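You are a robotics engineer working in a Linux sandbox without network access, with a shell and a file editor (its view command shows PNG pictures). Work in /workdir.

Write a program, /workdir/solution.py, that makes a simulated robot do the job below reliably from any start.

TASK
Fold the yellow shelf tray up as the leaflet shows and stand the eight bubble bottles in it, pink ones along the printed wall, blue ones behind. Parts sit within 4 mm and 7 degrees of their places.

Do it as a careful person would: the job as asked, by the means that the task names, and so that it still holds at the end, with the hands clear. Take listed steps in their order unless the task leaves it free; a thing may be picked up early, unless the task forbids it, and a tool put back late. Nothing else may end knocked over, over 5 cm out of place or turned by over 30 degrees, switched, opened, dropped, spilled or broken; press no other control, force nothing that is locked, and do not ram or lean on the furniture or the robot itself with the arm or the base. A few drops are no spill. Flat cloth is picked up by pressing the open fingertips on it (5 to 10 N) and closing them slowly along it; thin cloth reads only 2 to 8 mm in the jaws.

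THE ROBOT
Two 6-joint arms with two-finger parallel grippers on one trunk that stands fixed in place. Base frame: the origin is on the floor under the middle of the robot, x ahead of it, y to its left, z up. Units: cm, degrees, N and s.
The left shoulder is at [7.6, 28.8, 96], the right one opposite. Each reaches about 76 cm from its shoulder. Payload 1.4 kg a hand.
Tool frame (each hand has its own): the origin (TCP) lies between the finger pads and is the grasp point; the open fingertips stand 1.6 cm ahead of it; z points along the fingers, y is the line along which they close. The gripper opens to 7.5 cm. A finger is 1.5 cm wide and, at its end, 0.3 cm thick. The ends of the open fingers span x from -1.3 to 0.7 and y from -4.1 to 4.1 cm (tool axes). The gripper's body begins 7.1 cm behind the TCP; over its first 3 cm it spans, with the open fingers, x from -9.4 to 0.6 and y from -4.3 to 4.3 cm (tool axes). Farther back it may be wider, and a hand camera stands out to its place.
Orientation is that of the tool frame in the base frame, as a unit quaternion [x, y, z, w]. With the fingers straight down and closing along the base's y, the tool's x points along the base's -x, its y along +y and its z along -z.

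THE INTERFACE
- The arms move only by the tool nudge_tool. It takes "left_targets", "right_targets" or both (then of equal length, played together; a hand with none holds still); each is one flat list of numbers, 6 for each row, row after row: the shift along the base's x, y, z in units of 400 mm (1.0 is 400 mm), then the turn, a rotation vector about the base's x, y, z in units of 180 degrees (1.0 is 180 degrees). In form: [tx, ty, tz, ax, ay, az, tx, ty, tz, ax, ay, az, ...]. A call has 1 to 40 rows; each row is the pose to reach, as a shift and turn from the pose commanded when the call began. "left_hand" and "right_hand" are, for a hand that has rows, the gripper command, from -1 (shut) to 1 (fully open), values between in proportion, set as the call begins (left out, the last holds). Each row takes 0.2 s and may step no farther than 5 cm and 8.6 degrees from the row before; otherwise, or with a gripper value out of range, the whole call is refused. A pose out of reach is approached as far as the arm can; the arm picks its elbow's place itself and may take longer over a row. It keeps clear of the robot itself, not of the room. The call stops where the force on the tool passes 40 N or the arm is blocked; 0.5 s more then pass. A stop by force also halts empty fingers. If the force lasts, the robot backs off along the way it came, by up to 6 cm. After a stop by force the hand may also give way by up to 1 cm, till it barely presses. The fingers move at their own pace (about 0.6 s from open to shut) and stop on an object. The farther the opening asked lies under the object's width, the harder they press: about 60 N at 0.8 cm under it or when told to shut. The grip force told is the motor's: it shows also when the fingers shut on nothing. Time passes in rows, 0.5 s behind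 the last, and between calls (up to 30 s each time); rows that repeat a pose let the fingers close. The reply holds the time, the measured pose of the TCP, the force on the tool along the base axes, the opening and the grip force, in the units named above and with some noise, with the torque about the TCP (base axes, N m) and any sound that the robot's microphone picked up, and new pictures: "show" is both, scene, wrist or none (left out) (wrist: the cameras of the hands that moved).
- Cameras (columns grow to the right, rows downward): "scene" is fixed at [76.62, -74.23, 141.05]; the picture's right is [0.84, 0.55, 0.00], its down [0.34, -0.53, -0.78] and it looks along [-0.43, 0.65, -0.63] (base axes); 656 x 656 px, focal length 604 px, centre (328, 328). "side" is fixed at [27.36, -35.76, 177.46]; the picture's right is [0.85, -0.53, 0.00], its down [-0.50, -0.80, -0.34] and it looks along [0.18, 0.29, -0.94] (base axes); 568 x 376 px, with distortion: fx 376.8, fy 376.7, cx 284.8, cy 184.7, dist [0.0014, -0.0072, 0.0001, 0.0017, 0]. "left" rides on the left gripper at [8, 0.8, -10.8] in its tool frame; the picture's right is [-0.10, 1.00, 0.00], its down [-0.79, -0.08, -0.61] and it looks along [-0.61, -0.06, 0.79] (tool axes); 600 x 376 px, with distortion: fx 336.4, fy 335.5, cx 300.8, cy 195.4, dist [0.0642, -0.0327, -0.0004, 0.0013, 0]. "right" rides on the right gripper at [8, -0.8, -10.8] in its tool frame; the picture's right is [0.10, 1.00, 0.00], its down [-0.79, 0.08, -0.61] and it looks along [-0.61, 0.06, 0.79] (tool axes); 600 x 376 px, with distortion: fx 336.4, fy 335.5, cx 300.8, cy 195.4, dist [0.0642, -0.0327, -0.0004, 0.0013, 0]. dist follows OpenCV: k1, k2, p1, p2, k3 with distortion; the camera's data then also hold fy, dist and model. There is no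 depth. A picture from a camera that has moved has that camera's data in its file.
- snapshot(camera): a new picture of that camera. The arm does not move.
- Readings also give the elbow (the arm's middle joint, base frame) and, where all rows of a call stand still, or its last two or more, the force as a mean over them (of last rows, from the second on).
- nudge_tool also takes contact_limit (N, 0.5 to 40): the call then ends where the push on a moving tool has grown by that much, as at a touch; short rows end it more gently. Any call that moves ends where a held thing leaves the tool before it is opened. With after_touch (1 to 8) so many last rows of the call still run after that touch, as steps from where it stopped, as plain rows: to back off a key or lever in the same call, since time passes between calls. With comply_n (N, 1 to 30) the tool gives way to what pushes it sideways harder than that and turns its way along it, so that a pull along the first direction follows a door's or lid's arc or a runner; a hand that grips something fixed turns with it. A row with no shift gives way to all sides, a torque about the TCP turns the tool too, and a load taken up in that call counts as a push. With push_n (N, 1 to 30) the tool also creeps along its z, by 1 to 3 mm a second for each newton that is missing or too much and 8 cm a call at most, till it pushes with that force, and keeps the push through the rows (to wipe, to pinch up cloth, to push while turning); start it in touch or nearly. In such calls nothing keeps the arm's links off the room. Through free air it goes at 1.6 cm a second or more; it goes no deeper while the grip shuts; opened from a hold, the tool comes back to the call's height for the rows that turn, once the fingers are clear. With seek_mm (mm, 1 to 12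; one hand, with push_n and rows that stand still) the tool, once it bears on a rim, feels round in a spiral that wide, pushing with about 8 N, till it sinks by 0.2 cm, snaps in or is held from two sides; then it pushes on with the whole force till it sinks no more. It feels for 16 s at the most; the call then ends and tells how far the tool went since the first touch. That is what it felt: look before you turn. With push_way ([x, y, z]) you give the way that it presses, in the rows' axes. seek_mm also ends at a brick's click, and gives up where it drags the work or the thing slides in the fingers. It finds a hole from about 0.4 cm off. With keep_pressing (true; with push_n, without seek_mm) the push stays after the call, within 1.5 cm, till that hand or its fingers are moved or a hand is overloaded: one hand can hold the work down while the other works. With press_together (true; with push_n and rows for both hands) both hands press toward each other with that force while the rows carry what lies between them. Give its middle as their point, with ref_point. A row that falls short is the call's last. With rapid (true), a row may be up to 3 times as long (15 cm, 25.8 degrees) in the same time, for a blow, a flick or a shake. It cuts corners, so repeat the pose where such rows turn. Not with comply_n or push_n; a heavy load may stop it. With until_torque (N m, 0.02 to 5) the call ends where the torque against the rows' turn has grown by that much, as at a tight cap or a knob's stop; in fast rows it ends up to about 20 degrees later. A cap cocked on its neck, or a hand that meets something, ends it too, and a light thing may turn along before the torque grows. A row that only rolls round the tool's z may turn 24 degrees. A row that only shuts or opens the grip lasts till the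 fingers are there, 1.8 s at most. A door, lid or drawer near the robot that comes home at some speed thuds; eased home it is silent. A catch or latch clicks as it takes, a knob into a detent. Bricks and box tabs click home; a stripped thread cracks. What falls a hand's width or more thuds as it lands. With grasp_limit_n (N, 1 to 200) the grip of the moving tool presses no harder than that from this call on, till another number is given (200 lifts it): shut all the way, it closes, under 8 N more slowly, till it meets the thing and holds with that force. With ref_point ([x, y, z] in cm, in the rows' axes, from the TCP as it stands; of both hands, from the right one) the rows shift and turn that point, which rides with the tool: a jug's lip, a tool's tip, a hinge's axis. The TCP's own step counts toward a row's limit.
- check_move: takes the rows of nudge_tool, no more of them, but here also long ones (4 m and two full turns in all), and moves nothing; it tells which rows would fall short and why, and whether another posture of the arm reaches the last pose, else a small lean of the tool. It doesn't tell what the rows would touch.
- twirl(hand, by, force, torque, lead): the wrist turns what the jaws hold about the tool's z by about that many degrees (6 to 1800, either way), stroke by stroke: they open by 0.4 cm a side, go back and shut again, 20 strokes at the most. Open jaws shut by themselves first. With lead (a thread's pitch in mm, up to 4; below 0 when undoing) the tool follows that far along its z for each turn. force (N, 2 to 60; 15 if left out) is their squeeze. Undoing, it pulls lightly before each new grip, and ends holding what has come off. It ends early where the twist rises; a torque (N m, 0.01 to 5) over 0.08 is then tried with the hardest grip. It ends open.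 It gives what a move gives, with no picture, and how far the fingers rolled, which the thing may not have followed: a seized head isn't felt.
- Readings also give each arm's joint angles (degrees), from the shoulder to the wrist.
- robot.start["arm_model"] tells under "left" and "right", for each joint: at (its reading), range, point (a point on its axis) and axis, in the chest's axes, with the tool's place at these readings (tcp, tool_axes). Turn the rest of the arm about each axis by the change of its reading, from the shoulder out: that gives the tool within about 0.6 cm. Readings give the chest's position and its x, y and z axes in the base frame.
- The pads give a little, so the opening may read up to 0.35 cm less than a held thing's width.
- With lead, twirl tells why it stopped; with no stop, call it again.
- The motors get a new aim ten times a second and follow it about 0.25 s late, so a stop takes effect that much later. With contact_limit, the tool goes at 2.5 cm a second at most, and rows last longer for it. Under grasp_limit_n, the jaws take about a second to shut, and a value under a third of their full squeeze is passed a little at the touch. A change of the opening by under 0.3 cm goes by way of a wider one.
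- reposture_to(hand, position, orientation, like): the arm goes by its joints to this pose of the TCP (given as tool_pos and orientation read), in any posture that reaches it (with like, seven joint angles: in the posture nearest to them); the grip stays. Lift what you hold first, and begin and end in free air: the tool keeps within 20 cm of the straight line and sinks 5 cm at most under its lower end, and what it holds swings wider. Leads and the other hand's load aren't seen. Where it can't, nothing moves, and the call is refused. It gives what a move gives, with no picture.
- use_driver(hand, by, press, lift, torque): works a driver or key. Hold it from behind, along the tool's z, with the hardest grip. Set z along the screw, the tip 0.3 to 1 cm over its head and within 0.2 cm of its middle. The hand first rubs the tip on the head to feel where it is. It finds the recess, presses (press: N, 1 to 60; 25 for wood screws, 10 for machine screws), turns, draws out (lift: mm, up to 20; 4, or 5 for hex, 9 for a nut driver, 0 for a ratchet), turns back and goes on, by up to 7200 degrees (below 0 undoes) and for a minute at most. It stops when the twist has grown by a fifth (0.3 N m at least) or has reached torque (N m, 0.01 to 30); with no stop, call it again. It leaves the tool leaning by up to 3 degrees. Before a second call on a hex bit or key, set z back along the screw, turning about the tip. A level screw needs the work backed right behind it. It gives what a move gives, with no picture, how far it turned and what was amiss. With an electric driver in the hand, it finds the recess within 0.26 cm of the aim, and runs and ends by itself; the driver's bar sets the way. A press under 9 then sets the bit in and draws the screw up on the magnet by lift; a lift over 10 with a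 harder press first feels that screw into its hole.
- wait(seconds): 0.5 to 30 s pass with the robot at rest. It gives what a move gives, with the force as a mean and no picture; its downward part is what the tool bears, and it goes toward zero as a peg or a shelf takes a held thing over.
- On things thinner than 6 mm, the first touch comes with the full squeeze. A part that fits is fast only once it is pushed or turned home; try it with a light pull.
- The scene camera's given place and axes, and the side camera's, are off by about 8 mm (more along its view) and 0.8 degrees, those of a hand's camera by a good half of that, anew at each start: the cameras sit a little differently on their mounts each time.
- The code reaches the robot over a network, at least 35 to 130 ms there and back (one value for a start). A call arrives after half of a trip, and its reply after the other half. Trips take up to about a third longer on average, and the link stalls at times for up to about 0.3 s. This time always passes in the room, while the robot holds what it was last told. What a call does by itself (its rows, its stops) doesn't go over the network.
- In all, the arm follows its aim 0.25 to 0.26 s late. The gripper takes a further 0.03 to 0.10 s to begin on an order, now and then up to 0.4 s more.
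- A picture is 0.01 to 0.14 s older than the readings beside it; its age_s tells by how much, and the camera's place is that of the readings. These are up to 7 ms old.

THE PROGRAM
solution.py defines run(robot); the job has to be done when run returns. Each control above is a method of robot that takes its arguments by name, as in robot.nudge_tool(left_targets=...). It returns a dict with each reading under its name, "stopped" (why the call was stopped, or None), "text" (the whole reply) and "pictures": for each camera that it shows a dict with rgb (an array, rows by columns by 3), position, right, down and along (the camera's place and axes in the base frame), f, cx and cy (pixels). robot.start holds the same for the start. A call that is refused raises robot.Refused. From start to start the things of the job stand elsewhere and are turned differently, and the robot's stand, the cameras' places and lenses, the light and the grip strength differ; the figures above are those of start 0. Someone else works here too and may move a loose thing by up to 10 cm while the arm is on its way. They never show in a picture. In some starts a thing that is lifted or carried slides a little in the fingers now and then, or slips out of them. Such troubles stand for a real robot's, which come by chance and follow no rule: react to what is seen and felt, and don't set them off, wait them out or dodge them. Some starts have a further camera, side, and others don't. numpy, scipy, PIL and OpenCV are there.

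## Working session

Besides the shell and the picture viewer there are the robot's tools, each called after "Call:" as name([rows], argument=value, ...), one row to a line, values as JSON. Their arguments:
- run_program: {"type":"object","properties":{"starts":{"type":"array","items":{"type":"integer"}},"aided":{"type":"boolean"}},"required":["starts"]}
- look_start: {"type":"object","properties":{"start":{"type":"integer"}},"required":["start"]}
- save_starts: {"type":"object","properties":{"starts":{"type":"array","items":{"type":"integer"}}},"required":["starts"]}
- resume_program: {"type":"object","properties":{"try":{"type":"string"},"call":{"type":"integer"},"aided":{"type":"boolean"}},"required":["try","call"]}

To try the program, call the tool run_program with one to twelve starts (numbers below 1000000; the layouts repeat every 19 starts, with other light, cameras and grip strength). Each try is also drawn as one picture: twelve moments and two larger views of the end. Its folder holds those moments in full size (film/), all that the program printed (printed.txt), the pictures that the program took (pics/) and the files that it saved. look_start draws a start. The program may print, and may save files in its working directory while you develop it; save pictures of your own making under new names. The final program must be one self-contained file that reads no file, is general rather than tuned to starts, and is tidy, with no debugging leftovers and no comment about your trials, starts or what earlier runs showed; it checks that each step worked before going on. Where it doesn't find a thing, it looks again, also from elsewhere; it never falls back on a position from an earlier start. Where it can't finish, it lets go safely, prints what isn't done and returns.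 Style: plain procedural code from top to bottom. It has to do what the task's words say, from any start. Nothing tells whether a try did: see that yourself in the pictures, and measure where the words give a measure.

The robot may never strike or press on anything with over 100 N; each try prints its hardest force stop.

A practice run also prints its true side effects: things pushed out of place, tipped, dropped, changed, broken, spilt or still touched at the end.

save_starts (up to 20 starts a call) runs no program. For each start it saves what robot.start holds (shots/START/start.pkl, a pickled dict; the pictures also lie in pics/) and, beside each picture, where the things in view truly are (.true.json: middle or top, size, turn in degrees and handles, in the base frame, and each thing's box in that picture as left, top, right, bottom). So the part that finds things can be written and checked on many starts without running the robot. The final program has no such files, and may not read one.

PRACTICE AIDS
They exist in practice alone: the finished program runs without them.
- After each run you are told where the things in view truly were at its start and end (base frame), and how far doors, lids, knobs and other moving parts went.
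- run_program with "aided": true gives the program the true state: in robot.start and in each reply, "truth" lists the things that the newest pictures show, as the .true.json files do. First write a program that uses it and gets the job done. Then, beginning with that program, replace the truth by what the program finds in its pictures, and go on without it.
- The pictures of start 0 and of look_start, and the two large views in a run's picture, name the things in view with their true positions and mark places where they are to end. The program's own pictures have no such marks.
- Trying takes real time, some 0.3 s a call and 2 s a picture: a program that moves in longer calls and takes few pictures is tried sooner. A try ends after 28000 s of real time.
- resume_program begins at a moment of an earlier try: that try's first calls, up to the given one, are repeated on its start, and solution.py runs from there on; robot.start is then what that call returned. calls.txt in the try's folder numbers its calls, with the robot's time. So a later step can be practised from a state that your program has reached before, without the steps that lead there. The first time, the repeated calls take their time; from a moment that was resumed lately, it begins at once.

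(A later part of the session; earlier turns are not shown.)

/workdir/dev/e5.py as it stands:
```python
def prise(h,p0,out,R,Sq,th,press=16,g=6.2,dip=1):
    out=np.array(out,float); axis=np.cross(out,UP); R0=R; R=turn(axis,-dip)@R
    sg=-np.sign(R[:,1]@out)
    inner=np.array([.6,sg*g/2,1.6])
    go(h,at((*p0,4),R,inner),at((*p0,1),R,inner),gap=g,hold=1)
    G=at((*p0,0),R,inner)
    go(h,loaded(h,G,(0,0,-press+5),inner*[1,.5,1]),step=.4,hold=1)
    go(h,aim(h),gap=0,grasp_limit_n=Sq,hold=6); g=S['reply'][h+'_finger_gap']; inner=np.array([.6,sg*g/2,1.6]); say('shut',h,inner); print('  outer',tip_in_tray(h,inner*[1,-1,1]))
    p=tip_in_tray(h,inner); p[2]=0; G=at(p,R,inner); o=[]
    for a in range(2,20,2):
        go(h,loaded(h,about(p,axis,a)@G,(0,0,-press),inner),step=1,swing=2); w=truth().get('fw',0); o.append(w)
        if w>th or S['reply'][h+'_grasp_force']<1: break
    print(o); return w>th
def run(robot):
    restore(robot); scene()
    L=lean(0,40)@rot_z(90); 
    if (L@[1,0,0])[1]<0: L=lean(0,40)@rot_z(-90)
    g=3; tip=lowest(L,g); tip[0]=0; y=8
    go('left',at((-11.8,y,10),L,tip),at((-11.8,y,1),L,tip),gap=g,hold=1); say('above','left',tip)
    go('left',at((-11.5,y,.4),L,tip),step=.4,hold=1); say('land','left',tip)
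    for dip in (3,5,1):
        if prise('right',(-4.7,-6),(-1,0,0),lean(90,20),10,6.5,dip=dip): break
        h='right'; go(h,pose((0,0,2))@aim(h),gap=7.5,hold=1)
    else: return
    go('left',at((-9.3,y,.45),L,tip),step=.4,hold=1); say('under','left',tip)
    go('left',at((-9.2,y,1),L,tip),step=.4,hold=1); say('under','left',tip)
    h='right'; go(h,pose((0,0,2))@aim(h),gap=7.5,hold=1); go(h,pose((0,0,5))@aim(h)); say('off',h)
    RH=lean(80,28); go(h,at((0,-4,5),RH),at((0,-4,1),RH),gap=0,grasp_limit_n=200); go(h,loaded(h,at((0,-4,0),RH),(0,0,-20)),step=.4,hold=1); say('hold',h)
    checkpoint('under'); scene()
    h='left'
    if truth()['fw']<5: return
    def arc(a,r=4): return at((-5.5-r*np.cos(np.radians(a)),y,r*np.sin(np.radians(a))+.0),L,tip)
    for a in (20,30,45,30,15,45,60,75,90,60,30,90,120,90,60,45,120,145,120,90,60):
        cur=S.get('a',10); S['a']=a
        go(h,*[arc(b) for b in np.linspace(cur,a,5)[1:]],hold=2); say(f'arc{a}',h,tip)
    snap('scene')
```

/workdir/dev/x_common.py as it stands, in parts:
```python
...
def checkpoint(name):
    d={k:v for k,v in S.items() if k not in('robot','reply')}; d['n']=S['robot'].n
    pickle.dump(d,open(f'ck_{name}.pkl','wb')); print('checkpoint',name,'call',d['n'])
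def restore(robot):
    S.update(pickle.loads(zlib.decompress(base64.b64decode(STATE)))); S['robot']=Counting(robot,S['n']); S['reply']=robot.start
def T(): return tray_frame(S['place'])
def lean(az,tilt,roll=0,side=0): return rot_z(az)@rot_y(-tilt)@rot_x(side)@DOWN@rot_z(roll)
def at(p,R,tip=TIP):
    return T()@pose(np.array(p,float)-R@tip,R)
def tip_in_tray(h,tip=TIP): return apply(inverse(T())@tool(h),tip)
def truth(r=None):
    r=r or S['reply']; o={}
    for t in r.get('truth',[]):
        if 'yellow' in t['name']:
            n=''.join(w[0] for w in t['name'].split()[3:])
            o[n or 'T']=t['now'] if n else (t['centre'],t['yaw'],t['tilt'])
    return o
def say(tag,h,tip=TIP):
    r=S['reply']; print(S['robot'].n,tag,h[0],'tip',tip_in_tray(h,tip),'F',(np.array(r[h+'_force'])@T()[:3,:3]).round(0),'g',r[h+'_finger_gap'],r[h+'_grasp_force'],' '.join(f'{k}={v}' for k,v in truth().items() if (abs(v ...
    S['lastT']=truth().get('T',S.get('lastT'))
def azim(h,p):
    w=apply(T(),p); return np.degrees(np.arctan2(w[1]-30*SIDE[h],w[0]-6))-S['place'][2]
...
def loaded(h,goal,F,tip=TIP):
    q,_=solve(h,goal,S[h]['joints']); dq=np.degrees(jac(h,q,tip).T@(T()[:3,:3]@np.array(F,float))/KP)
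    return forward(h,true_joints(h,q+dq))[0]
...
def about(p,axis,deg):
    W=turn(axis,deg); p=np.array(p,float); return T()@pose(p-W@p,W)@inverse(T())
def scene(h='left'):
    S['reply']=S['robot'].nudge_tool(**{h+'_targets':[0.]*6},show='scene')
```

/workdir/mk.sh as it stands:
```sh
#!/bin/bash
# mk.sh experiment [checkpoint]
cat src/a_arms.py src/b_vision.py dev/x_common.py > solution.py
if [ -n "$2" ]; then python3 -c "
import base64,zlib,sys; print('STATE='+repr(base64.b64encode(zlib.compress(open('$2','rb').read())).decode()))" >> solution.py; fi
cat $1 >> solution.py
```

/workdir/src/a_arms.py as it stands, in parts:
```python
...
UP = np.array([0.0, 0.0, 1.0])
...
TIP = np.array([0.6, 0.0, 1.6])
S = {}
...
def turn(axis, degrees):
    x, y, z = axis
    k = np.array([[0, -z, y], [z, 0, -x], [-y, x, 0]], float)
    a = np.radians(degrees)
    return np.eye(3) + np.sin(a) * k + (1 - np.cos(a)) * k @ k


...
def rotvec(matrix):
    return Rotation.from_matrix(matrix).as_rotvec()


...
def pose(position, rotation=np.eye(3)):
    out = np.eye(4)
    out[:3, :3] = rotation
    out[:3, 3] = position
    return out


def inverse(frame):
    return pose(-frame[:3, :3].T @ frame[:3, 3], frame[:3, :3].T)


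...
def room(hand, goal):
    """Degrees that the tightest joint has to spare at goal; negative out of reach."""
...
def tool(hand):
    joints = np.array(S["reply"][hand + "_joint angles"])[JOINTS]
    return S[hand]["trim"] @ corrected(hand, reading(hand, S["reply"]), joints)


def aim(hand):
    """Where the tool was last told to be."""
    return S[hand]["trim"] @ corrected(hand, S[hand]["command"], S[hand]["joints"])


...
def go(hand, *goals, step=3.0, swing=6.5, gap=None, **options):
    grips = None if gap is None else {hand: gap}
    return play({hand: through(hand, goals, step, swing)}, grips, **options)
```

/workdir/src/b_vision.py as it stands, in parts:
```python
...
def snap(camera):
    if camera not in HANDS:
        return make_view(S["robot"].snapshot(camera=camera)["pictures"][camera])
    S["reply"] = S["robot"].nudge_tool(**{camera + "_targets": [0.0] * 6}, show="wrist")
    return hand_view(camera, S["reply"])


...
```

Call:
resume_program(try="005_start12", call=19, aided=true)

```text
start 12: the program ran to its end; ended at 289 s after 98 calls; force stops 1, the hardest at 54 N; side effects: tray bottle blue on the floor; shelf tray is still touched; picture: runs/020_start12/film.png
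truly, at the start (base frame, cm): yellow shelf tray middle [41.3, 5.9, 74.1], turned -96.0 degrees; small bubble bottle middle [30.9, 36.8, 79.9], turned -14.0 degrees; small bubble bottle middle [32.9, -22.4, 79.9], turned -9.0 degrees; small bubble bottle middle [32.3, 43.9, 79.9], turned 5.0 degrees; small bubble bottle middle [36.4, -37.4, 79.9], turned 78.0 degrees; small bubble bottle middle [43.8, -26.0, 79.9], turned 88.0 degrees; small bubble bottle middle [38.5, 32.4, 79.9], turned 24.0 degrees; small bubble bottle middle [57.7, -31.5, 79.9], turned -5.0 degrees; small bubble bottle middle [56.7, 45.2, 79.9], turned 160.0 degrees; yellow shelf tray left front ear middle [35.0, 19.3, 74.1], turned to -0.0 degrees (shut 90.0, open 0.0); yellow shelf tray right front ear middle [32.2, -5.7, 74.1], turned to 0.0 degrees (shut 90.0, open 0.0); yellow shelf tray right inner wall middle [39.2, -12.5, 74.1], turned to -0.0 degrees (shut 90.0, open 0.0); yellow shelf tray right wall top middle [39.5, -9.8, 74.1], turned to -0.0 degrees (shut 90.0, open 0.0); yellow shelf tray left outer wall middle [42.8, 18.9, 74.1], turned to 0.0 degrees (shut 90.0, open 0.0); yellow shelf tray left wall top middle [43.1, 21.6, 74.1], turned to -0.0 degrees (shut 90.0, open 0.0); yellow shelf tray right outer wall middle [39.8, -7.0, 74.1], turned to 0.0 degrees (shut 90.0, open 0.0)
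truly, at the end (base frame, cm): yellow shelf tray middle [42.5, 5.0, 74.1], turned -96.0 degrees; small bubble bottle middle [30.9, 36.8, 79.9], turned -14.0 degrees; small bubble bottle middle [-59.4, -38.5, 2.1], turned -16.0 degrees; small bubble bottle middle [32.3, 43.9, 79.9], turned 5.0 degrees; small bubble bottle middle [36.4, -37.4, 79.9], turned 78.0 degrees; small bubble bottle middle [35.3, -27.1, 76.1], turned -37.0 degrees; small bubble bottle middle [38.5, 32.4, 79.9], turned 24.0 degrees; small bubble bottle middle [57.7, -31.5, 79.9], turned -5.0 degrees; small bubble bottle middle [56.7, 45.2, 79.9], turned 160.0 degrees; yellow shelf tray right wall top middle [40.8, -10.7, 74.2], turned to -0.2 degrees (shut 90.0, open 0.0); yellow shelf tray right inner wall middle [40.5, -13.4, 74.2], turned to 0.2 degrees (shut 90.0, open 0.0); yellow shelf tray right outer wall middle [41.1, -7.9, 74.2], turned to 0.1 degrees (shut 90.0, open 0.0); yellow shelf tray left outer wall middle [43.8, 17.9, 74.2], turned to 0.1 degrees (shut 90.0, open 0.0); yellow shelf tray right front ear middle [33.4, -6.7, 74.2], turned to 0.0 degrees (shut 90.0, open 0.0); yellow shelf tray front wall middle [34.6, 5.8, 74.2], turned to 0.0 degrees (shut 90.0, open 0.0); yellow shelf tray right back ear middle [48.9, -8.3, 74.2], turned to 0.0 degrees (shut 90.0, open 0.0)
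truly, parts that move: yellow shelf tray left front ear turns from 90 (shut) to 0 (open) degrees: -0 at the start, -0 to 0.1 on the way, 0.1 at the end; yellow shelf tray right front ear turns from 90 (shut) to 0 (open) degrees: 0 at the start, 0 to 0 on the way, 0 at the end; yellow shelf tray right inner wall turns from 90 (shut) to 0 (open) degrees: -0 at the start, -0.4 to 9.5 on the way, 0.2 at the end; yellow shelf tray right wall top turns from 90 (shut) to 0 (open) degrees: -0 at the start, -0.7 to 5.3 on the way, -0.2 at the end; yellow shelf tray left outer wall turns from 90 (shut) to 0 (open) degrees: 0 at the start, 0 to 0.1 on the way, 0.1 at the end; yellow shelf tray left wall top turns from 90 (shut) to 0 (open) degrees: -0 at the start, -0 to -0 on the way, -0 at the end; yellow shelf tray right outer wall turns from 90 (shut) to 0 (open) degrees: 0 at the start, -0.6 to 0.4 on the way, 0.1 at the end; yellow shelf tray left inner wall turns from 90 (shut) to 0 (open) degrees: -0 at the start, -0 to -0 on the way, -0 at the end
1], -96.0, 0)
59 land r tip [ -1.42 -14.66  -0.28] F [-1. -3. 20.] g 7.47 0.1 T=([42.3, 6.0, 74.2], -96.0, 0) rwt=1.0
60 shut r tip [ -1.24 -14.91  -0.24] F [-2. -2. 15.] g 5.44 6.1 T=([42.3, 5.8, 74.2], -96.0, 0) rwt=0.9
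   1.25:[-0.2, 1.1, -0.2]/5.3/5.44 2.5:[-0.2, 1.8, 1.0]/4.9/5.4 3.75:[-0.2, 2.3, 1.5]/5.3/5.4 5.0:[-0.2, 3.0, 2.3]/5.2/5.4
   rest [-0.1, 1.8, 1.2] [-0.1, 1.7, 1.2]
67 shut r tip [ -1.15 -15.1   -0.21] F [-1.  1. 11.] g 5.33 5.2 T=([42.4, 5.7, 74.2], -96.0, 0) rwt=1.1
   3.0:[-0.2, 2.2, 1.5]/4.0/5.33 6.0:[-0.2, 3.8, 3.2]/4.1/5.33 9.0:[-0.2, 5.3, 4.7]/3.8/5.33 12.0:[-0.3, 4.6, 9.5]/9.3/4.77
   rest [-0.2, 0.7, -0.2] [-0.2, 0.5, -0.2]
74 shut r tip [ -1.09 -15.91  -0.2 ] F [-3. -2. 12.] g 4.59 6.1 T=([42.4, 5.6, 74.2], -96.0, 0) riw=0.9
   5.0:[-0.0, -0.4, 1.4]/1.2/3.48 10.0:[-0.1, -0.3, 0.7]/0.0/1.52
   rest [-0.1, -0.1, 0.7] [-0.1, -0.2, 0.7]
79 shut r tip [ -1.01 -16.57  -0.19] F [-3. -2. 14.] g 4.51 6.5 T=([42.4, 5.0, 74.2], -96.0, 0) riw=1.4 rwt=-0.7 row=-0.6
   8.0:[-0.0, -0.6, 0.7]/0.3/3.15
   rest [-0.0, -0.4, 0.7] [-0.0, -0.5, 0.7]
83 shut r tip [ -0.9  -17.36  -0.12] F [-0. -1.  7.] g 4.0 3.7 T=([42.4, 4.7, 74.2], -96.0, 0) riw=0.5 rwt=-0.5
   11.0:[-0.0, -0.3, 0.4]/0.0/2.37
   rest [-0.1, -0.4, 0.6] [-0.1, -0.4, 0.6]
90 off r tip [ -1.39 -20.38   7.1 ] F [ 2. -0. -1.] g 7.51 0.0 T=([42.4, 5.0, 74.2], -96.0, 0)
checkpoint inner call 90
=====
  STOP call 93 stopped in row 10 (right hand): the force on the tool passed its limit at 54 N (the readings are from after the stop); the commanded pose is now the measured one
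93 low r tip [  1.72 -21.58   7.97] F [-1. -1. 10.] g 0.07 3.9 T=([42.4, 5.0, 74.1], -96.0, 0)
  SOUND call 94 ['heard: thud, thud']
94 under r tip [ -0.88 -14.41   0.39] F [-2. -1.  2.] g 0.0 0.1 
checkpoint underend call 94
45 0 [0.1, -0.2, 0.2] [ 0.2 -0.1 -0.9]
15 0 [0.1, -0.2, 0.2] [-1.3 -0.8  1.1]
45 10 [0.1, -0.2, 0.2] [ 1.3 -0.1 -1.1]
15 0 [0.1, -0.2, 0.2] [-0.3 -0.5  0.9]
70 0 [0.1, -0.2, 0.2] [-0.7 -0.2 -1.7]
15 0 [0.1, -0.2, 0.2] [ 0.3 -0.3  0.7]
90 0 [0.1, -0.2, 0.2] [-1.8 -1.6 -0.7]
15 0 [0.1, -0.2, 0.2] [ 0.1 -0.6  0.6]
15 10 [0.1, -0.2, 0.2] [ 0.3 -0.2  1.3]
90 10 [0.1, -0.2, 0.2] [-0.7 -0.2 -0.1]
15 0 [0.1, -0.2, 0.2] [0.  0.7 1. ]
120 0 [0.1, -0.2, 0.2] [-1.4 -0.7  0.2]
15 0 [0.1, -0.2, 0.2] [-0.9 -0.4  1.5]
140 0 [0.1, -0.2, 0.2] [-2.  -1.9  1.4]
15 0 [0.1, -0.2, 0.2] [-1.1  1.1  1.3]
140 10 [0.1, -0.2, 0.2] [-1.6 -1.1  1.3]
15 0 [0.1, -0.2, 0.2] [-0.8  0.6  0.2]
15 20 [0.1, -0.2, 0.2] [-0.4  0.4  0.5]
```

```bash
cd /workdir && python3 - <<'EOF'
s=open('dev/e5.py').read()
s=s.replace("for dip in (3,5,1):","for dip in (2,1,3):").replace("prise('right',(-4.7,-6),(-1,0,0),lean(90,20),10,6.5,dip=dip)","prise('right',(-4.5,-6),(-1,0,0),lean(90,25),7,5.5,dip=dip,g=7)")
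s=s.replace("if w>th or S['reply'][h+'_grasp_force']<1: break","if w>th or S['reply'][h+'_grasp_force']<1 or g<3: break")
s=s[:s.index("    for a in (20,30")]+'''    cur=15
    for a,w in ((30,0),(10,0),(45,0),(10,0),(45,10),(10,0),(70,0),(15,0),(90,0),(15,0),(15,10),(90,10),(15,0),(120,0),(15,0),(145,0),(15,0),(145,10),(15,0),(15,20)):
        go(h,*[arc(b,4 if b>20 or a>20 else 4.3) for b in np.linspace(cur,a,7)[1:]],hold=1); cur=a
        if w: S['reply']=S['robot'].wait(seconds=w)
        t=truth(); print(a,w,t.get('fw'),(np.array(S['reply'][h+'_force'])@T()[:3,:3]).round(1),t.get('T'))
'''
open('dev/e5.py','w').write(s)
EOF
./mk.sh dev/e5.py runs/005_start12/ck_survey.pkl
```

```text
(no output)
```

Call:
resume_program(try="005_start12", call=19, aided=true)

```text
start 12: the program ran to its end; ended at 77 s after 18 calls; force stops 0; side effects: none; picture: runs/021_start12/film.png
truly, at the start (base frame, cm): yellow shelf tray middle [41.3, 5.9, 74.1], turned -96.0 degrees; small bubble bottle middle [30.9, 36.8, 79.9], turned -14.0 degrees; small bubble bottle middle [32.9, -22.4, 79.9], turned -9.0 degrees; small bubble bottle middle [32.3, 43.9, 79.9], turned 5.0 degrees; small bubble bottle middle [36.4, -37.4, 79.9], turned 78.0 degrees; small bubble bottle middle [43.8, -26.0, 79.9], turned 88.0 degrees; small bubble bottle middle [38.5, 32.4, 79.9], turned 24.0 degrees; small bubble bottle middle [57.7, -31.5, 79.9], turned -5.0 degrees; small bubble bottle middle [56.7, 45.2, 79.9], turned 160.0 degrees; yellow shelf tray left front ear middle [35.0, 19.3, 74.1], turned to -0.0 degrees (shut 90.0, open 0.0); yellow shelf tray right front ear middle [32.2, -5.7, 74.1], turned to 0.0 degrees (shut 90.0, open 0.0); yellow shelf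 tray right inner wall middle [39.2, -12.5, 74.1], turned to -0.0 degrees (shut 90.0, open 0.0); yellow shelf tray right wall top middle [39.5, -9.8, 74.1], turned to -0.0 degrees (shut 90.0, open 0.0); yellow shelf tray left outer wall middle [42.8, 18.9, 74.1], turned to 0.0 degrees (shut 90.0, open 0.0); yellow shelf tray left wall top middle [43.1, 21.6, 74.1], turned to -0.0 degrees (shut 90.0, open 0.0); yellow shelf tray right outer wall middle [39.8, -7.0, 74.1], turned to 0.0 degrees (shut 90.0, open 0.0)
truly, at the end (base frame, cm): yellow shelf tray middle [40.2, 6.4, 74.2], turned -98.0 degrees; small bubble bottle middle [30.9, 36.8, 79.9], turned -14.0 degrees; small bubble bottle middle [32.9, -22.4, 79.9], turned -9.0 degrees; small bubble bottle middle [32.3, 43.9, 79.9], turned 5.0 degrees; small bubble bottle middle [36.4, -37.4, 79.9], turned 78.0 degrees; small bubble bottle middle [43.8, -26.0, 79.9], turned 88.0 degrees; small bubble bottle middle [38.5, 32.4, 79.9], turned 24.0 degrees; small bubble bottle middle [57.7, -31.5, 79.9], turned -5.0 degrees; small bubble bottle middle [56.7, 45.2, 79.9], turned 160.0 degrees; yellow shelf tray right front ear middle [30.7, -4.9, 74.2], turned to 0.6 degrees (shut 90.0, open 0.0); yellow shelf tray left front ear middle [34.3, 19.9, 74.2], turned to 0.7 degrees (shut 90.0, open 0.0); yellow shelf tray front wall middle [32.4, 7.5, 74.2], turned to 0.0 degrees (shut 90.0, open 0.0); yellow shelf tray right outer wall middle [38.3, -6.5, 74.2], turned to 0.1 degrees (shut 90.0, open 0.0); yellow shelf tray right wall top middle [37.9, -9.3, 74.2], turned to -0.0 degrees (shut 90.0, open 0.0); yellow shelf tray left outer wall middle [42.1, 19.2, 74.2], turned to 0.1 degrees (shut 90.0, open 0.0);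 yellow shelf tray right inner wall middle [37.5, -12.0, 74.2], turned to -0.0 degrees (shut 90.0, open 0.0)
truly, parts that move: yellow shelf tray left front ear turns from 90 (shut) to 0 (open) degrees: -0 at the start, -0 to 0.7 on the way, 0.7 at the end; yellow shelf tray right front ear turns from 90 (shut) to 0 (open) degrees: 0 at the start, 0 to 0.6 on the way, 0.6 at the end; yellow shelf tray right inner wall turns from 90 (shut) to 0 (open) degrees: -0 at the start, -0 to -0 on the way, -0 at the end; yellow shelf tray right wall top turns from 90 (shut) to 0 (open) degrees: -0 at the start, -0 to -0 on the way, -0 at the end; yellow shelf tray left outer wall turns from 90 (shut) to 0 (open) degrees: 0 at the start, 0 to 0.3 on the way, 0.1 at the end; yellow shelf tray left wall top turns from 90 (shut) to 0 (open) degrees: -0 at the start, -0 to -0 on the way, -0 at the end; yellow shelf tray right outer wall turns from 90 (shut) to 0 (open) degrees: 0 at the start, 0 to 0.1 on the way, 0.1 at the end; yellow shelf tray left inner wall turns from 90 (shut) to 0 (open) degrees: -0 at the start, -0 to -0 on the way, -0 at the end
21 above l tip [-12.1    7.96   0.88] F [-0. -1.  1.] g 3.03 0.1 T=([41.3, 5.9, 74.1], -96.0, 0)
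22 land l tip [-11.73   8.09   0.31] F [-1. -0.  1.] g 3.03 0.1 
25 shut r tip [-8.63 -5.67 -0.1 ] F [-2. -2. 16.] g 0.0 21.2 T=([40.4, 6.4, 74.2], -98.0, 0)
  outer [-8.63 -5.67 -0.1 ]
[-0.0]
30 shut r tip [-8.29 -5.7  -0.09] F [ 0. -0. 15.] g 0.0 44.2 T=([40.8, 6.3, 74.2], -98.0, 0) lfe=0.5 rfe=0.5
  outer [-8.29 -5.7  -0.09]
[0.1]
35 shut r tip [-8.87 -5.59 -0.09] F [-4. -2. 14.] g 0.0 42.2 T=([40.5, 6.5, 74.2], -98.0, 0) lfe=0.7 rfe=0.6
  outer [-8.87 -5.59 -0.09]
[0.2]
```

```bash
cd /workdir && cat > dev/e7.py <<'EOF'
def ang(h,R0,axis): return np.degrees(rotvec((inverse(T())@tool(h))[:3,:3]@R0.T)@axis)
def run(robot):
    restore(robot); scene(); h='right'
    for p0,out in (((-4.5,-6),(-1,0,0)),((4.3,-4),(1,0,0))):
        out=np.array(out,float); axis=np.cross(out,UP); R0=lean(90,25); g=7
        mid=np.array([.6,0,1.6]); c=np.array([*p0,0])+out*g/2
        go(h,at(c+[0,0,4],R0,mid),at(c+[0,0,1],R0,mid),gap=g,hold=1); r=S['reply']; print('air',ang(h,R0,axis),np.array(r[h+'_torque'])@T()[:3,:3]@axis)
        for d in (0,-2,-4,-6,-8,-10,-6,-4,-2,0,2,4,6,8):
            go(h,loaded(h,at(c,turn(axis,d)@R0,mid),(0,0,-16),mid),step=.4,hold=2); r=S['reply']; F=np.array(r[h+'_force'])@T()[:3,:3]; tq=np.array(r[h+'_torque'])@T()[:3,:3]
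            tq=tq-np.cross((inverse(T())@tool(h))[:3,:3]@mid/100,F)
            print(d,'angle %.1f'%ang(h,R0,axis),'F',F.round(0),'cop %.1f'%(100*tq@axis/F[2]),tip_in_tray(h,mid))
        snap(h)
        go(h,at(c+[0,0,4],R0,mid))
EOF
./mk.sh dev/e7.py runs/005_start12/ck_survey.pkl
```

```text
(no output)
```

Call:
resume_program(try="005_start12", call=19, aided=true)

```text
start 12: the program ran to its end; ended at 78 s after 35 calls; force stops 0; side effects: none; picture: runs/022_start12/film.png
truly, at the start (base frame, cm): yellow shelf tray middle [41.3, 5.9, 74.1], turned -96.0 degrees; small bubble bottle middle [30.9, 36.8, 79.9], turned -14.0 degrees; small bubble bottle middle [32.9, -22.4, 79.9], turned -9.0 degrees; small bubble bottle middle [32.3, 43.9, 79.9], turned 5.0 degrees; small bubble bottle middle [36.4, -37.4, 79.9], turned 78.0 degrees; small bubble bottle middle [43.8, -26.0, 79.9], turned 88.0 degrees; small bubble bottle middle [38.5, 32.4, 79.9], turned 24.0 degrees; small bubble bottle middle [57.7, -31.5, 79.9], turned -5.0 degrees; small bubble bottle middle [56.7, 45.2, 79.9], turned 160.0 degrees; yellow shelf tray left front ear middle [35.0, 19.3, 74.1], turned to -0.0 degrees (shut 90.0, open 0.0); yellow shelf tray right front ear middle [32.2, -5.7, 74.1], turned to 0.0 degrees (shut 90.0, open 0.0); yellow shelf tray right inner wall middle [39.2, -12.5, 74.1], turned to -0.0 degrees (shut 90.0, open 0.0); yellow shelf tray right wall top middle [39.5, -9.8, 74.1], turned to -0.0 degrees (shut 90.0, open 0.0); yellow shelf tray left outer wall middle [42.8, 18.9, 74.1], turned to 0.0 degrees (shut 90.0, open 0.0); yellow shelf tray left wall top middle [43.1, 21.6, 74.1], turned to -0.0 degrees (shut 90.0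, open 0.0); yellow shelf tray right outer wall middle [39.8, -7.0, 74.1], turned to 0.0 degrees (shut 90.0, open 0.0)
truly, at the end (base frame, cm): yellow shelf tray middle [41.3, 5.9, 74.1], turned -96.0 degrees; small bubble bottle middle [30.9, 36.8, 79.9], turned -14.0 degrees; small bubble bottle middle [32.9, -22.4, 79.9], turned -9.0 degrees; small bubble bottle middle [32.3, 43.9, 79.9], turned 5.0 degrees; small bubble bottle middle [36.4, -37.4, 79.9], turned 78.0 degrees; small bubble bottle middle [43.8, -26.0, 79.9], turned 88.0 degrees; small bubble bottle middle [38.5, 32.4, 79.9], turned 24.0 degrees; small bubble bottle middle [57.7, -31.5, 79.9], turned -5.0 degrees; small bubble bottle middle [56.7, 45.2, 79.9], turned 160.0 degrees; yellow shelf tray back wall middle [49.2, 5.1, 74.2], turned to 0.0 degrees (shut 90.0, open 0.0); yellow shelf tray right back ear middle [47.7, -7.4, 74.2], turned to 0.0 degrees (shut 90.0, open 0.0); yellow shelf tray right outer wall middle [39.9, -7.0, 74.2], turned to 0.1 degrees (shut 90.0, open 0.0); yellow shelf tray right wall top middle [39.6, -9.8, 74.2], turned to -0.0 degrees (shut 90.0, open 0.0); yellow shelf tray left back ear middle [50.4, 17.6, 74.2], turned to 0.0 degrees (shut 90.0, open 0.0); yellow shelf tray front wall middle [33.5, 6.8, 74.2], turned to 0.1 degrees (shut 90.0, open 0.0); yellow shelf tray right inner wall middle [39.3, -12.5, 74.2], turned to -0.0 degrees (shut 90.0, open 0.0)
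truly, parts that move: yellow shelf tray left front ear turns from 90 (shut) to 0 (open) degrees: -0 at the start, -0 to -0 on the way, -0 at the end; yellow shelf tray right front ear turns from 90 (shut) to 0 (open) degrees: 0 at the start, 0 to 0.1 on the way, 0.1 at the end; yellow shelf tray right inner wall turns from 90 (shut) to 0 (open) degrees: -0 at the start, -0 to -0 on the way, -0 at the end; yellow shelf tray right wall top turns from 90 (shut) to 0 (open) degrees: -0 at the start, -0 to -0 on the way, -0 at the end; yellow shelf tray left outer wall turns from 90 (shut) to 0 (open) degrees: 0 at the start, 0 to 0 on the way, 0 at the end; yellow shelf tray left wall top turns from 90 (shut) to 0 (open) degrees: -0 at the start, -0 to -0 on the way, -0 at the end; yellow shelf tray right outer wall turns from 90 (shut) to 0 (open) degrees: 0 at the start, 0 to 0.1 on the way, 0.1 at the end; yellow shelf tray left inner wall turns from 90 (shut) to 0 (open) degrees: -0 at the start, -0 to -0 on the way, -0 at the end
air -0.0396068522356778 0.013364339470988165
0 angle 0.1 F [-4. -3. 25.] cop -3.7 [-8.21 -6.98 -0.22]
-2 angle -1.7 F [-2. -3. 24.] cop -1.3 [-8.28 -6.95 -0.29]
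-4 angle -2.5 F [ 3. -4. 25.] cop 3.8 [-8.47 -6.86 -0.25]
-6 angle -4.1 F [ 2. -5. 28.] cop 3.6 [-8.53 -6.95 -0.2 ]
-8 angle -6.1 F [ 1. -6. 29.] cop 3.8 [-8.61 -7.01 -0.18]
-10 angle -7.6 F [ 1. -6. 30.] cop 3.6 [-8.71 -7.07 -0.28]
-6 angle -4.7 F [ 1. -5. 28.] cop 3.4 [-8.5  -6.92 -0.17]
-4 angle -3.0 F [ 1. -5. 22.] cop 3.7 [-8.43 -6.88 -0.22]
-2 angle -1.8 F [-2. -4. 20.] cop 0.6 [-8.3  -6.96 -0.27]
0 angle -0.4 F [-7. -3. 23.] cop -4.1 [-8.17 -7.04 -0.25]
2 angle 1.6 F [-6. -3. 25.] cop -3.9 [-8.13 -7.03 -0.13]
4 angle 3.6 F [-6. -3. 27.] cop -4.0 [-8.12 -7.02 -0.06]
6 angle 5.5 F [-6. -4. 28.] cop -4.0 [-8.12 -7.05 -0.05]
8 angle 7.6 F [-5. -3. 29.] cop -3.8 [-8.12 -7.04  0.05]
air 0.3280556435557828 0.04325573335895678
0 angle -1.7 F [ 3. -1. 19.] cop -3.8 [ 7.02 -4.7  -0.42]
-2 angle -2.7 F [-3. -1. 20.] cop 3.9 [ 7.27 -4.89 -0.39]
-4 angle -4.4 F [-6. -2. 19.] cop 4.4 [ 7.3  -4.88 -0.31]
-6 angle -6.4 F [-3. -1. 22.] cop 3.8 [ 7.35 -4.88 -0.21]
-8 angle -8.3 F [-5. -2. 21.] cop 4.0 [ 7.44 -4.81 -0.08]
-10 angle -10.0 F [-3. -1. 24.] cop 3.7 [ 7.55 -4.79 -0.  ]
-6 angle -6.8 F [-6. -3. 22.] cop 4.0 [ 7.29 -4.85 -0.21]
-4 angle -4.9 F [-3. -2. 21.] cop 4.0 [ 7.24 -4.89 -0.29]
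-2 angle -2.7 F [-2. -0. 21.] cop 3.7 [ 7.24 -4.92 -0.38]
0 angle -1.8 F [ 2. -0. 21.] cop -3.2 [ 7.05 -4.8  -0.44]
2 angle -0.4 F [ 2. -1. 22.] cop -3.7 [ 6.99 -4.78 -0.34]
4 angle 1.1 F [ 2. -3. 24.] cop -3.7 [ 6.92 -4.79 -0.31]
6 angle 3.4 F [ 2. -3. 26.] cop -3.7 [ 6.83 -4.86 -0.2 ]
8 angle 5.0 F [ 1. -4. 28.] cop -3.7 [ 6.73 -4.95 -0.22]
```

```bash
cd /workdir && cat > dev/e7.py <<'EOF'
MID=np.array([.6,0,1.6])
def ang(h,R0,axis): return np.degrees(rotvec((inverse(T())@tool(h))[:3,:3]@R0.T)@axis)
def cop(h,axis):
    r=S['reply']; F=np.array(r[h+'_force'])@T()[:3,:3]; tq=np.array(r[h+'_torque'])@T()[:3,:3]
    tq=tq-np.cross((inverse(T())@tool(h))[:3,:3]@MID/100,F); return 100*tq@axis/max(F[2],3)
def seat(h,c,R0,axis,d,press,want=(-2.3,.5)):
    o=[]
    for i in range(9):
        go(h,loaded(h,at(c,turn(axis,d)@R0,MID),(0,0,-press),MID),step=.4,swing=4,hold=2); x=cop(h,axis); o.append(f'{d:.1f}:{x:.1f}')
        if want[0]<x<want[1]: break
        d+=np.clip((x+1)*.2,-.8,.8)
    print('   seat',*o,np.round(S['reply'][h+'_force'],0)); return d
def ratchet(h,c,out,R0,steps,press=14,g=6.4,keys=('bw',)):
    out=np.array(out,float); axis=np.cross(out,UP); c=np.array([*c,0.])
    sg=-np.sign(R0[:,1]@out); I=lambda g: np.array([.6,sg*g/2,1.6])
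    K=lambda: [truth().get(k) for k in keys]; d=-2
    for Sq,top in steps:
        R=turn(axis,d-1)@R0
        go(h,at(c+[0,0,1],R,MID),gap=g,hold=1); a=K()
        d=seat(h,c,R0,axis,d-1,press)
        go(h,aim(h),gap=0,grasp_limit_n=Sq,hold=6); gg=S['reply'][h+'_finger_gap']; print('rest',a,'shut',gg,S['reply'][h+'_grasp_force'],K(),'cop %.1f'%cop(h,axis),tip_in_tray(h,MID))
        R=turn(axis,d)@R0; G=at(c,R,MID); p=c-out*gg/2; o=[]
        for th in np.linspace(0,top,6)[1:]:
            if gg<3: break
            go(h,loaded(h,about(p,axis,th)@G,(0,0,-press),MID),step=1,swing=4); r=S['reply']
            o.append(f"{th:.0f}:{K()}/{r[h+'_grasp_force']}/{r[h+'_finger_gap']}")
            if r[h+'_grasp_force']<1 or r[h+'_finger_gap']<2: break
        print('  ',' '.join(o))
        go(h,pose((0,0,1.2))@aim(h),gap=g,hold=1)
        t=truth()
        if 'T' in t: S['place']=np.array([*t['T'][0][:2],t['T'][1]+90])+[-.1,0,0]
    go(h,pose((0,0,5))@aim(h)); scene(); say('off',h)
def run(robot):
    restore(robot); scene(); h='right'
    go(h,at((7.5,-4,6),lean(90,25),MID))
    ratchet(h,(7.9,-4),(1,0,0),lean(90,25),((7,5),(7,12),(7,20),(7,30)))
    ratchet(h,(-7.9,-5),(-1,0,0),lean(90,25),((7,5),(7,12),(7,20),(7,30)),keys=('fw',))
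EOF
./mk.sh dev/e7.py runs/005_start12/ck_survey.pkl
```

```text
(no output)
```

Call:
resume_program(try="005_start12", call=19, aided=true)

```text
start 12: the program ran to its end; ended at 181 s after 84 calls; force stops 0; side effects: none; picture: runs/023_start12/film.png
truly, at the start (base frame, cm): yellow shelf tray middle [41.3, 5.9, 74.1], turned -96.0 degrees; small bubble bottle middle [30.9, 36.8, 79.9], turned -14.0 degrees; small bubble bottle middle [32.9, -22.4, 79.9], turned -9.0 degrees; small bubble bottle middle [32.3, 43.9, 79.9], turned 5.0 degrees; small bubble bottle middle [36.4, -37.4, 79.9], turned 78.0 degrees; small bubble bottle middle [43.8, -26.0, 79.9], turned 88.0 degrees; small bubble bottle middle [38.5, 32.4, 79.9], turned 24.0 degrees; small bubble bottle middle [57.7, -31.5, 79.9], turned -5.0 degrees; small bubble bottle middle [56.7, 45.2, 79.9], turned 160.0 degrees; yellow shelf tray left front ear middle [35.0, 19.3, 74.1], turned to -0.0 degrees (shut 90.0, open 0.0); yellow shelf tray right front ear middle [32.2, -5.7, 74.1], turned to 0.0 degrees (shut 90.0, open 0.0); yellow shelf tray right inner wall middle [39.2, -12.5, 74.1], turned to -0.0 degrees (shut 90.0, open 0.0); yellow shelf tray right wall top middle [39.5, -9.8, 74.1], turned to -0.0 degrees (shut 90.0, open 0.0); yellow shelf tray left outer wall middle [42.8, 18.9, 74.1], turned to 0.0 degrees (shut 90.0, open 0.0); yellow shelf tray left wall top middle [43.1, 21.6, 74.1], turned to -0.0 degrees (shut 90.0, open 0.0); yellow shelf tray right outer wall middle [39.8, -7.0, 74.1], turned to 0.0 degrees (shut 90.0, open 0.0)
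truly, at the end (base frame, cm): yellow shelf tray middle [40.9, 5.1, 74.1], turned -98.0 degrees; small bubble bottle middle [30.9, 36.8, 79.9], turned -14.0 degrees; small bubble bottle middle [32.9, -22.4, 79.9], turned -9.0 degrees; small bubble bottle middle [32.3, 43.9, 79.9], turned 5.0 degrees; small bubble bottle middle [36.4, -37.4, 79.9], turned 78.0 degrees; small bubble bottle middle [43.8, -26.0, 79.9], turned 88.0 degrees; small bubble bottle middle [38.5, 32.4, 79.9], turned 24.0 degrees; small bubble bottle middle [57.7, -31.5, 79.9], turned -5.0 degrees; small bubble bottle middle [56.7, 45.2, 79.9], turned 160.0 degrees; yellow shelf tray right front ear middle [31.5, -6.4, 74.2], turned to 0.3 degrees (shut 90.0, open 0.0); yellow shelf tray front wall middle [33.0, 6.1, 74.2], turned to 0.2 degrees (shut 90.0, open 0.0); yellow shelf tray right outer wall middle [39.2, -7.8, 74.2], turned to 0.2 degrees (shut 90.0, open 0.0); yellow shelf tray right wall top middle [38.8, -10.6, 74.2], turned to -0.0 degrees (shut 90.0, open 0.0); yellow shelf tray right inner wall middle [38.4, -13.3, 74.2], turned to -0.0 degrees (shut 90.0, open 0.0); yellow shelf tray right back ear middle [46.9, -8.4, 74.2], turned to 0.1 degrees (shut 90.0, open 0.0); yellow shelf tray back wall middle [48.7, 4.0, 74.2], turned to 0.0 degrees (shut 90.0, open 0.0)
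truly, parts that move: yellow shelf tray left front ear turns from 90 (shut) to 0 (open) degrees: -0 at the start, -0 to -0 on the way, -0 at the end; yellow shelf tray right front ear turns from 90 (shut) to 0 (open) degrees: 0 at the start, 0 to 0.3 on the way, 0.3 at the end; yellow shelf tray right inner wall turns from 90 (shut) to 0 (open) degrees: -0 at the start, -0 to -0 on the way, -0 at the end; yellow shelf tray right wall top turns from 90 (shut) to 0 (open) degrees: -0 at the start, -0 to -0 on the way, -0 at the end; yellow shelf tray left outer wall turns from 90 (shut) to 0 (open) degrees: 0 at the start, 0 to 0 on the way, 0 at the end; yellow shelf tray left wall top turns from 90 (shut) to 0 (open) degrees: -0 at the start, -0 to -0 on the way, -0 at the end; yellow shelf tray right outer wall turns from 90 (shut) to 0 (open) degrees: 0 at the start, 0 to 0.4 on the way, 0.2 at the end; yellow shelf tray left inner wall turns from 90 (shut) to 0 (open) degrees: -0 at the start, -0 to -0 on the way, -0 at the end
   seat -3.0:3.9 -2.2:3.5 -1.4:3.0 -0.6:-1.3 [ 1.  1. 18.]
rest [-0.0] shut 5.92 6.1 [-0.0] cop -0.8 [ 7.27 -4.58 -0.38]
   1:[0.6]/5.6/5.92 2:[1.1]/5.5/5.92 3:[2.4]/4.8/5.92 4:[4.2]/4.6/5.88 5:[4.9]/5.0/5.88
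   seat -1.6:2.7 -0.9:0.2 [-1. -1. 18.]
rest [0.6] shut 5.92 4.9 [0.6] cop -0.1 [ 7.38 -4.79 -0.41]
   2:[1.1]/8.6/5.44 5:[0.0]/1.7/2.63 7:[0.1]/0.9/1.52
   seat -1.9:2.4 -1.2:1.1 -0.8:-2.3 [ 2.  1. 18.]
rest [0.1] shut 5.96 8.3 [0.0] cop -2.2 [ 7.39 -4.58 -0.35]
   4:[3.9]/7.4/5.96 8:[8.6]/6.5/5.96 12:[0.0]/0.0/4.85
   seat -1.8:3.5 -1.0:0.5 -0.7:0.5 -0.4:-2.9 -0.7:-2.8 -1.1:1.7 -0.6:1.7 -0.0:-3.6 -0.5:-2.7 [-2. -2. 16.]
rest [0.1] shut 5.99 6.8 [-0.0] cop -1.5 [ 7.29 -4.66 -0.39]
   6:[6.2]/6.0/5.99 12:[0.0]/0.0/4.88
66 off r tip [ 6.03 -5.84  4.58] F [ 1.  0. -2.] g 6.36 0.1 T=([40.8, 5.7, 74.1], -97.0, 0)
   seat -3.0:1.8 -2.4:-1.1 [-3. -4. 21.]
rest [0.0] shut 5.14 6.5 [0.0] cop -0.6 [-8.12 -5.96 -0.24]
   1:[0.2]/6.9/5.14 2:[1.5]/6.2/5.14 3:[2.0]/5.8/5.14 4:[3.0]/6.4/5.14 5:[4.5]/5.7/5.14
   seat -3.4:3.0 -2.7:-0.4 [-3. -4. 22.]
rest [0.8] shut 5.29 4.2 [0.8] cop -0.6 [-8.23 -6.06 -0.24]
   2:[2.4]/8.9/5.03 5:[4.8]/9.1/5.03 7:[7.6]/8.2/5.03 10:[9.9]/8.1/5.03 12:[12.6]/7.7/5.03
   seat -3.7:2.8 -2.9:0.5 [-2. -4. 20.]
rest [0.0] shut 5.22 5.4 [0.1] cop -0.5 [-8.22 -6.03 -0.25]
   4:[0.1]/1.3/3.96 8:[0.1]/0.0/2.44
   seat -3.9:2.1 -3.3:1.0 -2.9:0.7 -2.5:-1.8 [-6. -4. 22.]
rest [0.2] shut 5.0 4.2 [0.2] cop -0.8 [-8.07 -6.09 -0.25]
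   6:[0.2]/0.1/3.66
103 off r tip [-8.34 -6.32  5.17] F [ 1.  0. -1.] g 6.44 0.2 T=([40.9, 5.1, 74.1], -98.0, 0)
```

```bash
cd /workdir && python3 - <<'EOF'
a=open('dev/e7.py').read(); a=a[:a.index('def ratchet')]
a+='''def prise(h,c,out,R0,Sq=7,top=7,press=14,g=6.4):
    out=np.array(out,float); axis=np.cross(out,UP); c=np.array([*c,0.]); d=-3
    for k in range(4):
        go(h,at(c+[0,0,1],turn(axis,d)@R0,MID),gap=g,hold=1)
        d=seat(h,c,R0,axis,d,press)
        go(h,aim(h),gap=0,grasp_limit_n=Sq,hold=6); gg=S['reply'][h+'_finger_gap']
        G=at(c,turn(axis,d)@R0,MID); p=c-out*gg/2
        if gg>3: go(h,loaded(h,about(p,axis,top)@G,(0,0,-press),MID),step=1,swing=2,hold=1)
        r=S['reply']; say('prise',h)
        if r[h+'_grasp_force']>2 and r[h+'_finger_gap']>gg-.5>3: return True
        go(h,pose((0,0,1.2))@aim(h),gap=g,hold=1); d-=1
'''
s=open('dev/e5.py').read(); s=s[s.index('def run'):]
s=s[:s.index("    for dip in")]+"    go('right',at((-7.9,-6,6),lean(90,25),MID))\n    if not prise('right',(-7.9,-6),(-1,0,0),lean(90,25)): return\n"+s[s.index("    go('left',at((-9.3,y,.45)"):]
open('dev/e8.py','w').write(a+s)
EOF
./mk.sh dev/e8.py runs/005_start12/ck_survey.pkl
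```

```text
(no output)
```

Call:
resume_program(try="005_start12", call=19, aided=true)

```text
start 12: the program ran to its end; ended at 107 s after 33 calls; force stops 0; side effects: shelf tray is still touched; picture: runs/024_start12/film.png
truly, at the start (base frame, cm): yellow shelf tray middle [41.3, 5.9, 74.1], turned -96.0 degrees; small bubble bottle middle [30.9, 36.8, 79.9], turned -14.0 degrees; small bubble bottle middle [32.9, -22.4, 79.9], turned -9.0 degrees; small bubble bottle middle [32.3, 43.9, 79.9], turned 5.0 degrees; small bubble bottle middle [36.4, -37.4, 79.9], turned 78.0 degrees; small bubble bottle middle [43.8, -26.0, 79.9], turned 88.0 degrees; small bubble bottle middle [38.5, 32.4, 79.9], turned 24.0 degrees; small bubble bottle middle [57.7, -31.5, 79.9], turned -5.0 degrees; small bubble bottle middle [56.7, 45.2, 79.9], turned 160.0 degrees; yellow shelf tray left front ear middle [35.0, 19.3, 74.1], turned to -0.0 degrees (shut 90.0, open 0.0); yellow shelf tray right front ear middle [32.2, -5.7, 74.1], turned to 0.0 degrees (shut 90.0, open 0.0); yellow shelf tray right inner wall middle [39.2, -12.5, 74.1], turned to -0.0 degrees (shut 90.0, open 0.0); yellow shelf tray right wall top middle [39.5, -9.8, 74.1], turned to -0.0 degrees (shut 90.0, open 0.0); yellow shelf tray left outer wall middle [42.8, 18.9, 74.1], turned to 0.0 degrees (shut 90.0, open 0.0); yellow shelf tray left wall top middle [43.1, 21.6, 74.1], turned to -0.0 degrees (shut 90.0, open 0.0); yellow shelf tray right outer wall middle [39.8, -7.0, 74.1], turned to 0.0 degrees (shut 90.0, open 0.0)
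truly, at the end (base frame, cm): yellow shelf tray middle [41.2, 5.2, 74.1], turned -96.0 degrees; small bubble bottle middle [30.9, 36.8, 79.9], turned -14.0 degrees; small bubble bottle middle [32.9, -22.4, 79.9], turned -9.0 degrees; small bubble bottle middle [32.3, 43.9, 79.9], turned 5.0 degrees; small bubble bottle middle [36.4, -37.4, 79.9], turned 78.0 degrees; small bubble bottle middle [43.8, -26.0, 79.9], turned 88.0 degrees; small bubble bottle middle [38.5, 32.4, 79.9], turned 24.0 degrees; small bubble bottle middle [57.7, -31.5, 79.9], turned -5.0 degrees; small bubble bottle middle [56.7, 45.2, 79.9], turned 160.0 degrees; yellow shelf tray left front ear middle [34.8, 18.6, 74.2], turned to 0.4 degrees (shut 90.0, open 0.0); yellow shelf tray front wall middle [33.3, 6.1, 74.2], turned to 0.3 degrees (shut 90.0, open 0.0); yellow shelf tray right outer wall middle [39.8, -7.7, 74.2], turned to 0.1 degrees (shut 90.0, open 0.0); yellow shelf tray back wall middle [49.1, 4.4, 74.2], turned to 0.0 degrees (shut 90.0, open 0.0); yellow shelf tray left outer wall middle [42.6, 18.2, 74.2], turned to 0.3 degrees (shut 90.0, open 0.0); yellow shelf tray right front ear middle [32.1, -6.4, 74.2], turned to 0.2 degrees (shut 90.0, open 0.0); yellow shelf tray left wall top middle [42.9, 20.9, 74.2], turned to 0.0 degrees (shut 90.0, open 0.0)
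truly, parts that move: yellow shelf tray left front ear turns from 90 (shut) to 0 (open) degrees: -0 at the start, -0 to 0.4 on the way, 0.4 at the end; yellow shelf tray right front ear turns from 90 (shut) to 0 (open) degrees: 0 at the start, 0 to 0.2 on the way, 0.2 at the end; yellow shelf tray right inner wall turns from 90 (shut) to 0 (open) degrees: -0 at the start, -0 to -0 on the way, -0 at the end; yellow shelf tray right wall top turns from 90 (shut) to 0 (open) degrees: -0 at the start, -0 to -0 on the way, -0 at the end; yellow shelf tray left outer wall turns from 90 (shut) to 0 (open) degrees: 0 at the start, 0 to 0.3 on the way, 0.3 at the end; yellow shelf tray left wall top turns from 90 (shut) to 0 (open) degrees: -0 at the start, -0 to -0 on the way, 0 at the end; yellow shelf tray right outer wall turns from 90 (shut) to 0 (open) degrees: 0 at the start, 0 to 0.1 on the way, 0.1 at the end; yellow shelf tray left inner wall turns from 90 (shut) to 0 (open) degrees: -0 at the start, -0 to -0 on the way, 0 at the end
21 above l tip [-12.1    7.85   0.91] F [ 0. -0.  1.] g 3.03 0.1 T=([41.3, 5.9, 74.1], -96.0, 0)
22 land l tip [-11.73   7.98   0.26] F [-1. -0.  1.] g 3.03 0.1 
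   seat -3.0:4.5 -2.2:3.0 -1.4:0.2 [-5. -6. 22.]
29 prise r tip [-7.86 -6.19  0.08] F [-1.  1. 14.] g 4.0 0.0 T=([41.1, 6.0, 74.2], -97.0, 0)
   seat -2.4:0.7 -2.1:-0.1 [-4. -8. 20.]
35 prise r tip [-7.74 -6.3   0.  ] F [-1.  1. 15.] g 3.11 0.0 T=([41.0, 5.7, 74.2], -97.0, 0)
   seat -3.1:-0.3 [-4. -8. 22.]
40 prise r tip [-8.13 -6.55  0.08] F [-3. -2. 16.] g 4.96 0.1 T=([41.2, 5.6, 74.2], -96.0, 0)
   seat -4.1:-0.2 [-3. -7. 20.]
45 prise r tip [-8.25 -6.43  0.04] F [-4. -2. 16.] g 4.33 7.9 T=([41.2, 5.5, 74.1], -96.0, 0) fw=5.1
46 under l tip [-9.44  8.24  0.46] F [-0. -0.  0.] g 3.03 0.1 T=([40.7, 5.4, 74.2], -97.0, 0)
47 under l tip [-9.21  8.1   0.96] F [ 0. -0. -1.] g 3.03 0.1 
49 off r tip [-7.73 -7.45  5.89] F [ 3.  2. -4.] g 7.47 0.1 T=([41.2, 5.2, 74.2], -96.0, 0)
51 hold r tip [-0.61 -4.98 -0.4 ] F [-4. -4. 27.] g 0.0 43.4 T=([41.2, 5.2, 74.1], -96.0, 0)
checkpoint under call 51
```

```bash
cd /workdir && cat > dev/e9.py <<'EOF'
MID=np.array([.6,0,1.6])
def retruth():
    scene(); t=truth()
    if 'T' in t: S['place']=np.array([*t['T'][0][:2],t['T'][1]+90])
    print('place',S['place'],'T' in t)
def run(robot):
    restore(robot); scene(); h='left'
    R=lean(0,10); p0=S['place'].copy()
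    go(h,at((2,3,10),R),at((2,3,1),R),gap=6,hold=1)
    go(h,loaded(h,at((2,3,0),R),(0,0,-12)),step=.4,hold=1); say('press',h)
    go(h,loaded(h,at((-10.5,3,0),R),(-5,0,-12)),step=.6,hold=1); say('drag',h)
    go(h,at((-10,3,5),R)); retruth()
    RH=lean(azim(h,(1,6,0)),5); go(h,at((1,6,3),RH),at((1,6,1),RH),gap=0); go(h,loaded(h,at((1,6,0),RH),(0,0,-18)),step=.4,hold=1); say('hold',h)
    h='right'; L=lean(15,25); y=-8; tip=TIP
    print(room(h,at((-11.5,y,-1),L)))
    go(h,at((-13,y,8),L),at((-13,y,-1),L),gap=0,step=2,hold=1); say('low',h); snap('scene'); scene()
    go(h,at((-10.6,y,-1.2),L),step=.5); say('in',h)
    go(h,at((-9.9,y,0),L),at((-9.2,y,1.2),L),step=.5); say('up',h)
    checkpoint('under')
    def arc(a,r=4): return at((-5.5-r*np.cos(np.radians(a)),y,r*np.sin(np.radians(a))+.0),L,tip)
    cur=15
    for a,w in ((30,0),(10,0),(45,0),(10,0),(45,10),(10,0),(70,0),(15,0),(90,0),(15,0),(15,10),(90,10),(15,0),(120,0),(15,0),(145,0),(15,0),(145,10),(15,0),(15,20)):
        go(h,*[arc(b,3.6) for b in np.linspace(cur,a,7)[1:]],hold=1); cur=a
        if w: S['reply']=S['robot'].wait(seconds=w)
        t=truth(); print(a,w,t.get('fw'),(np.array(S['reply'][h+'_force'])@T()[:3,:3]).round(1),t.get('T'))
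EOF
./mk.sh dev/e9.py runs/005_start12/ck_survey.pkl
```

```text
(no output)
```

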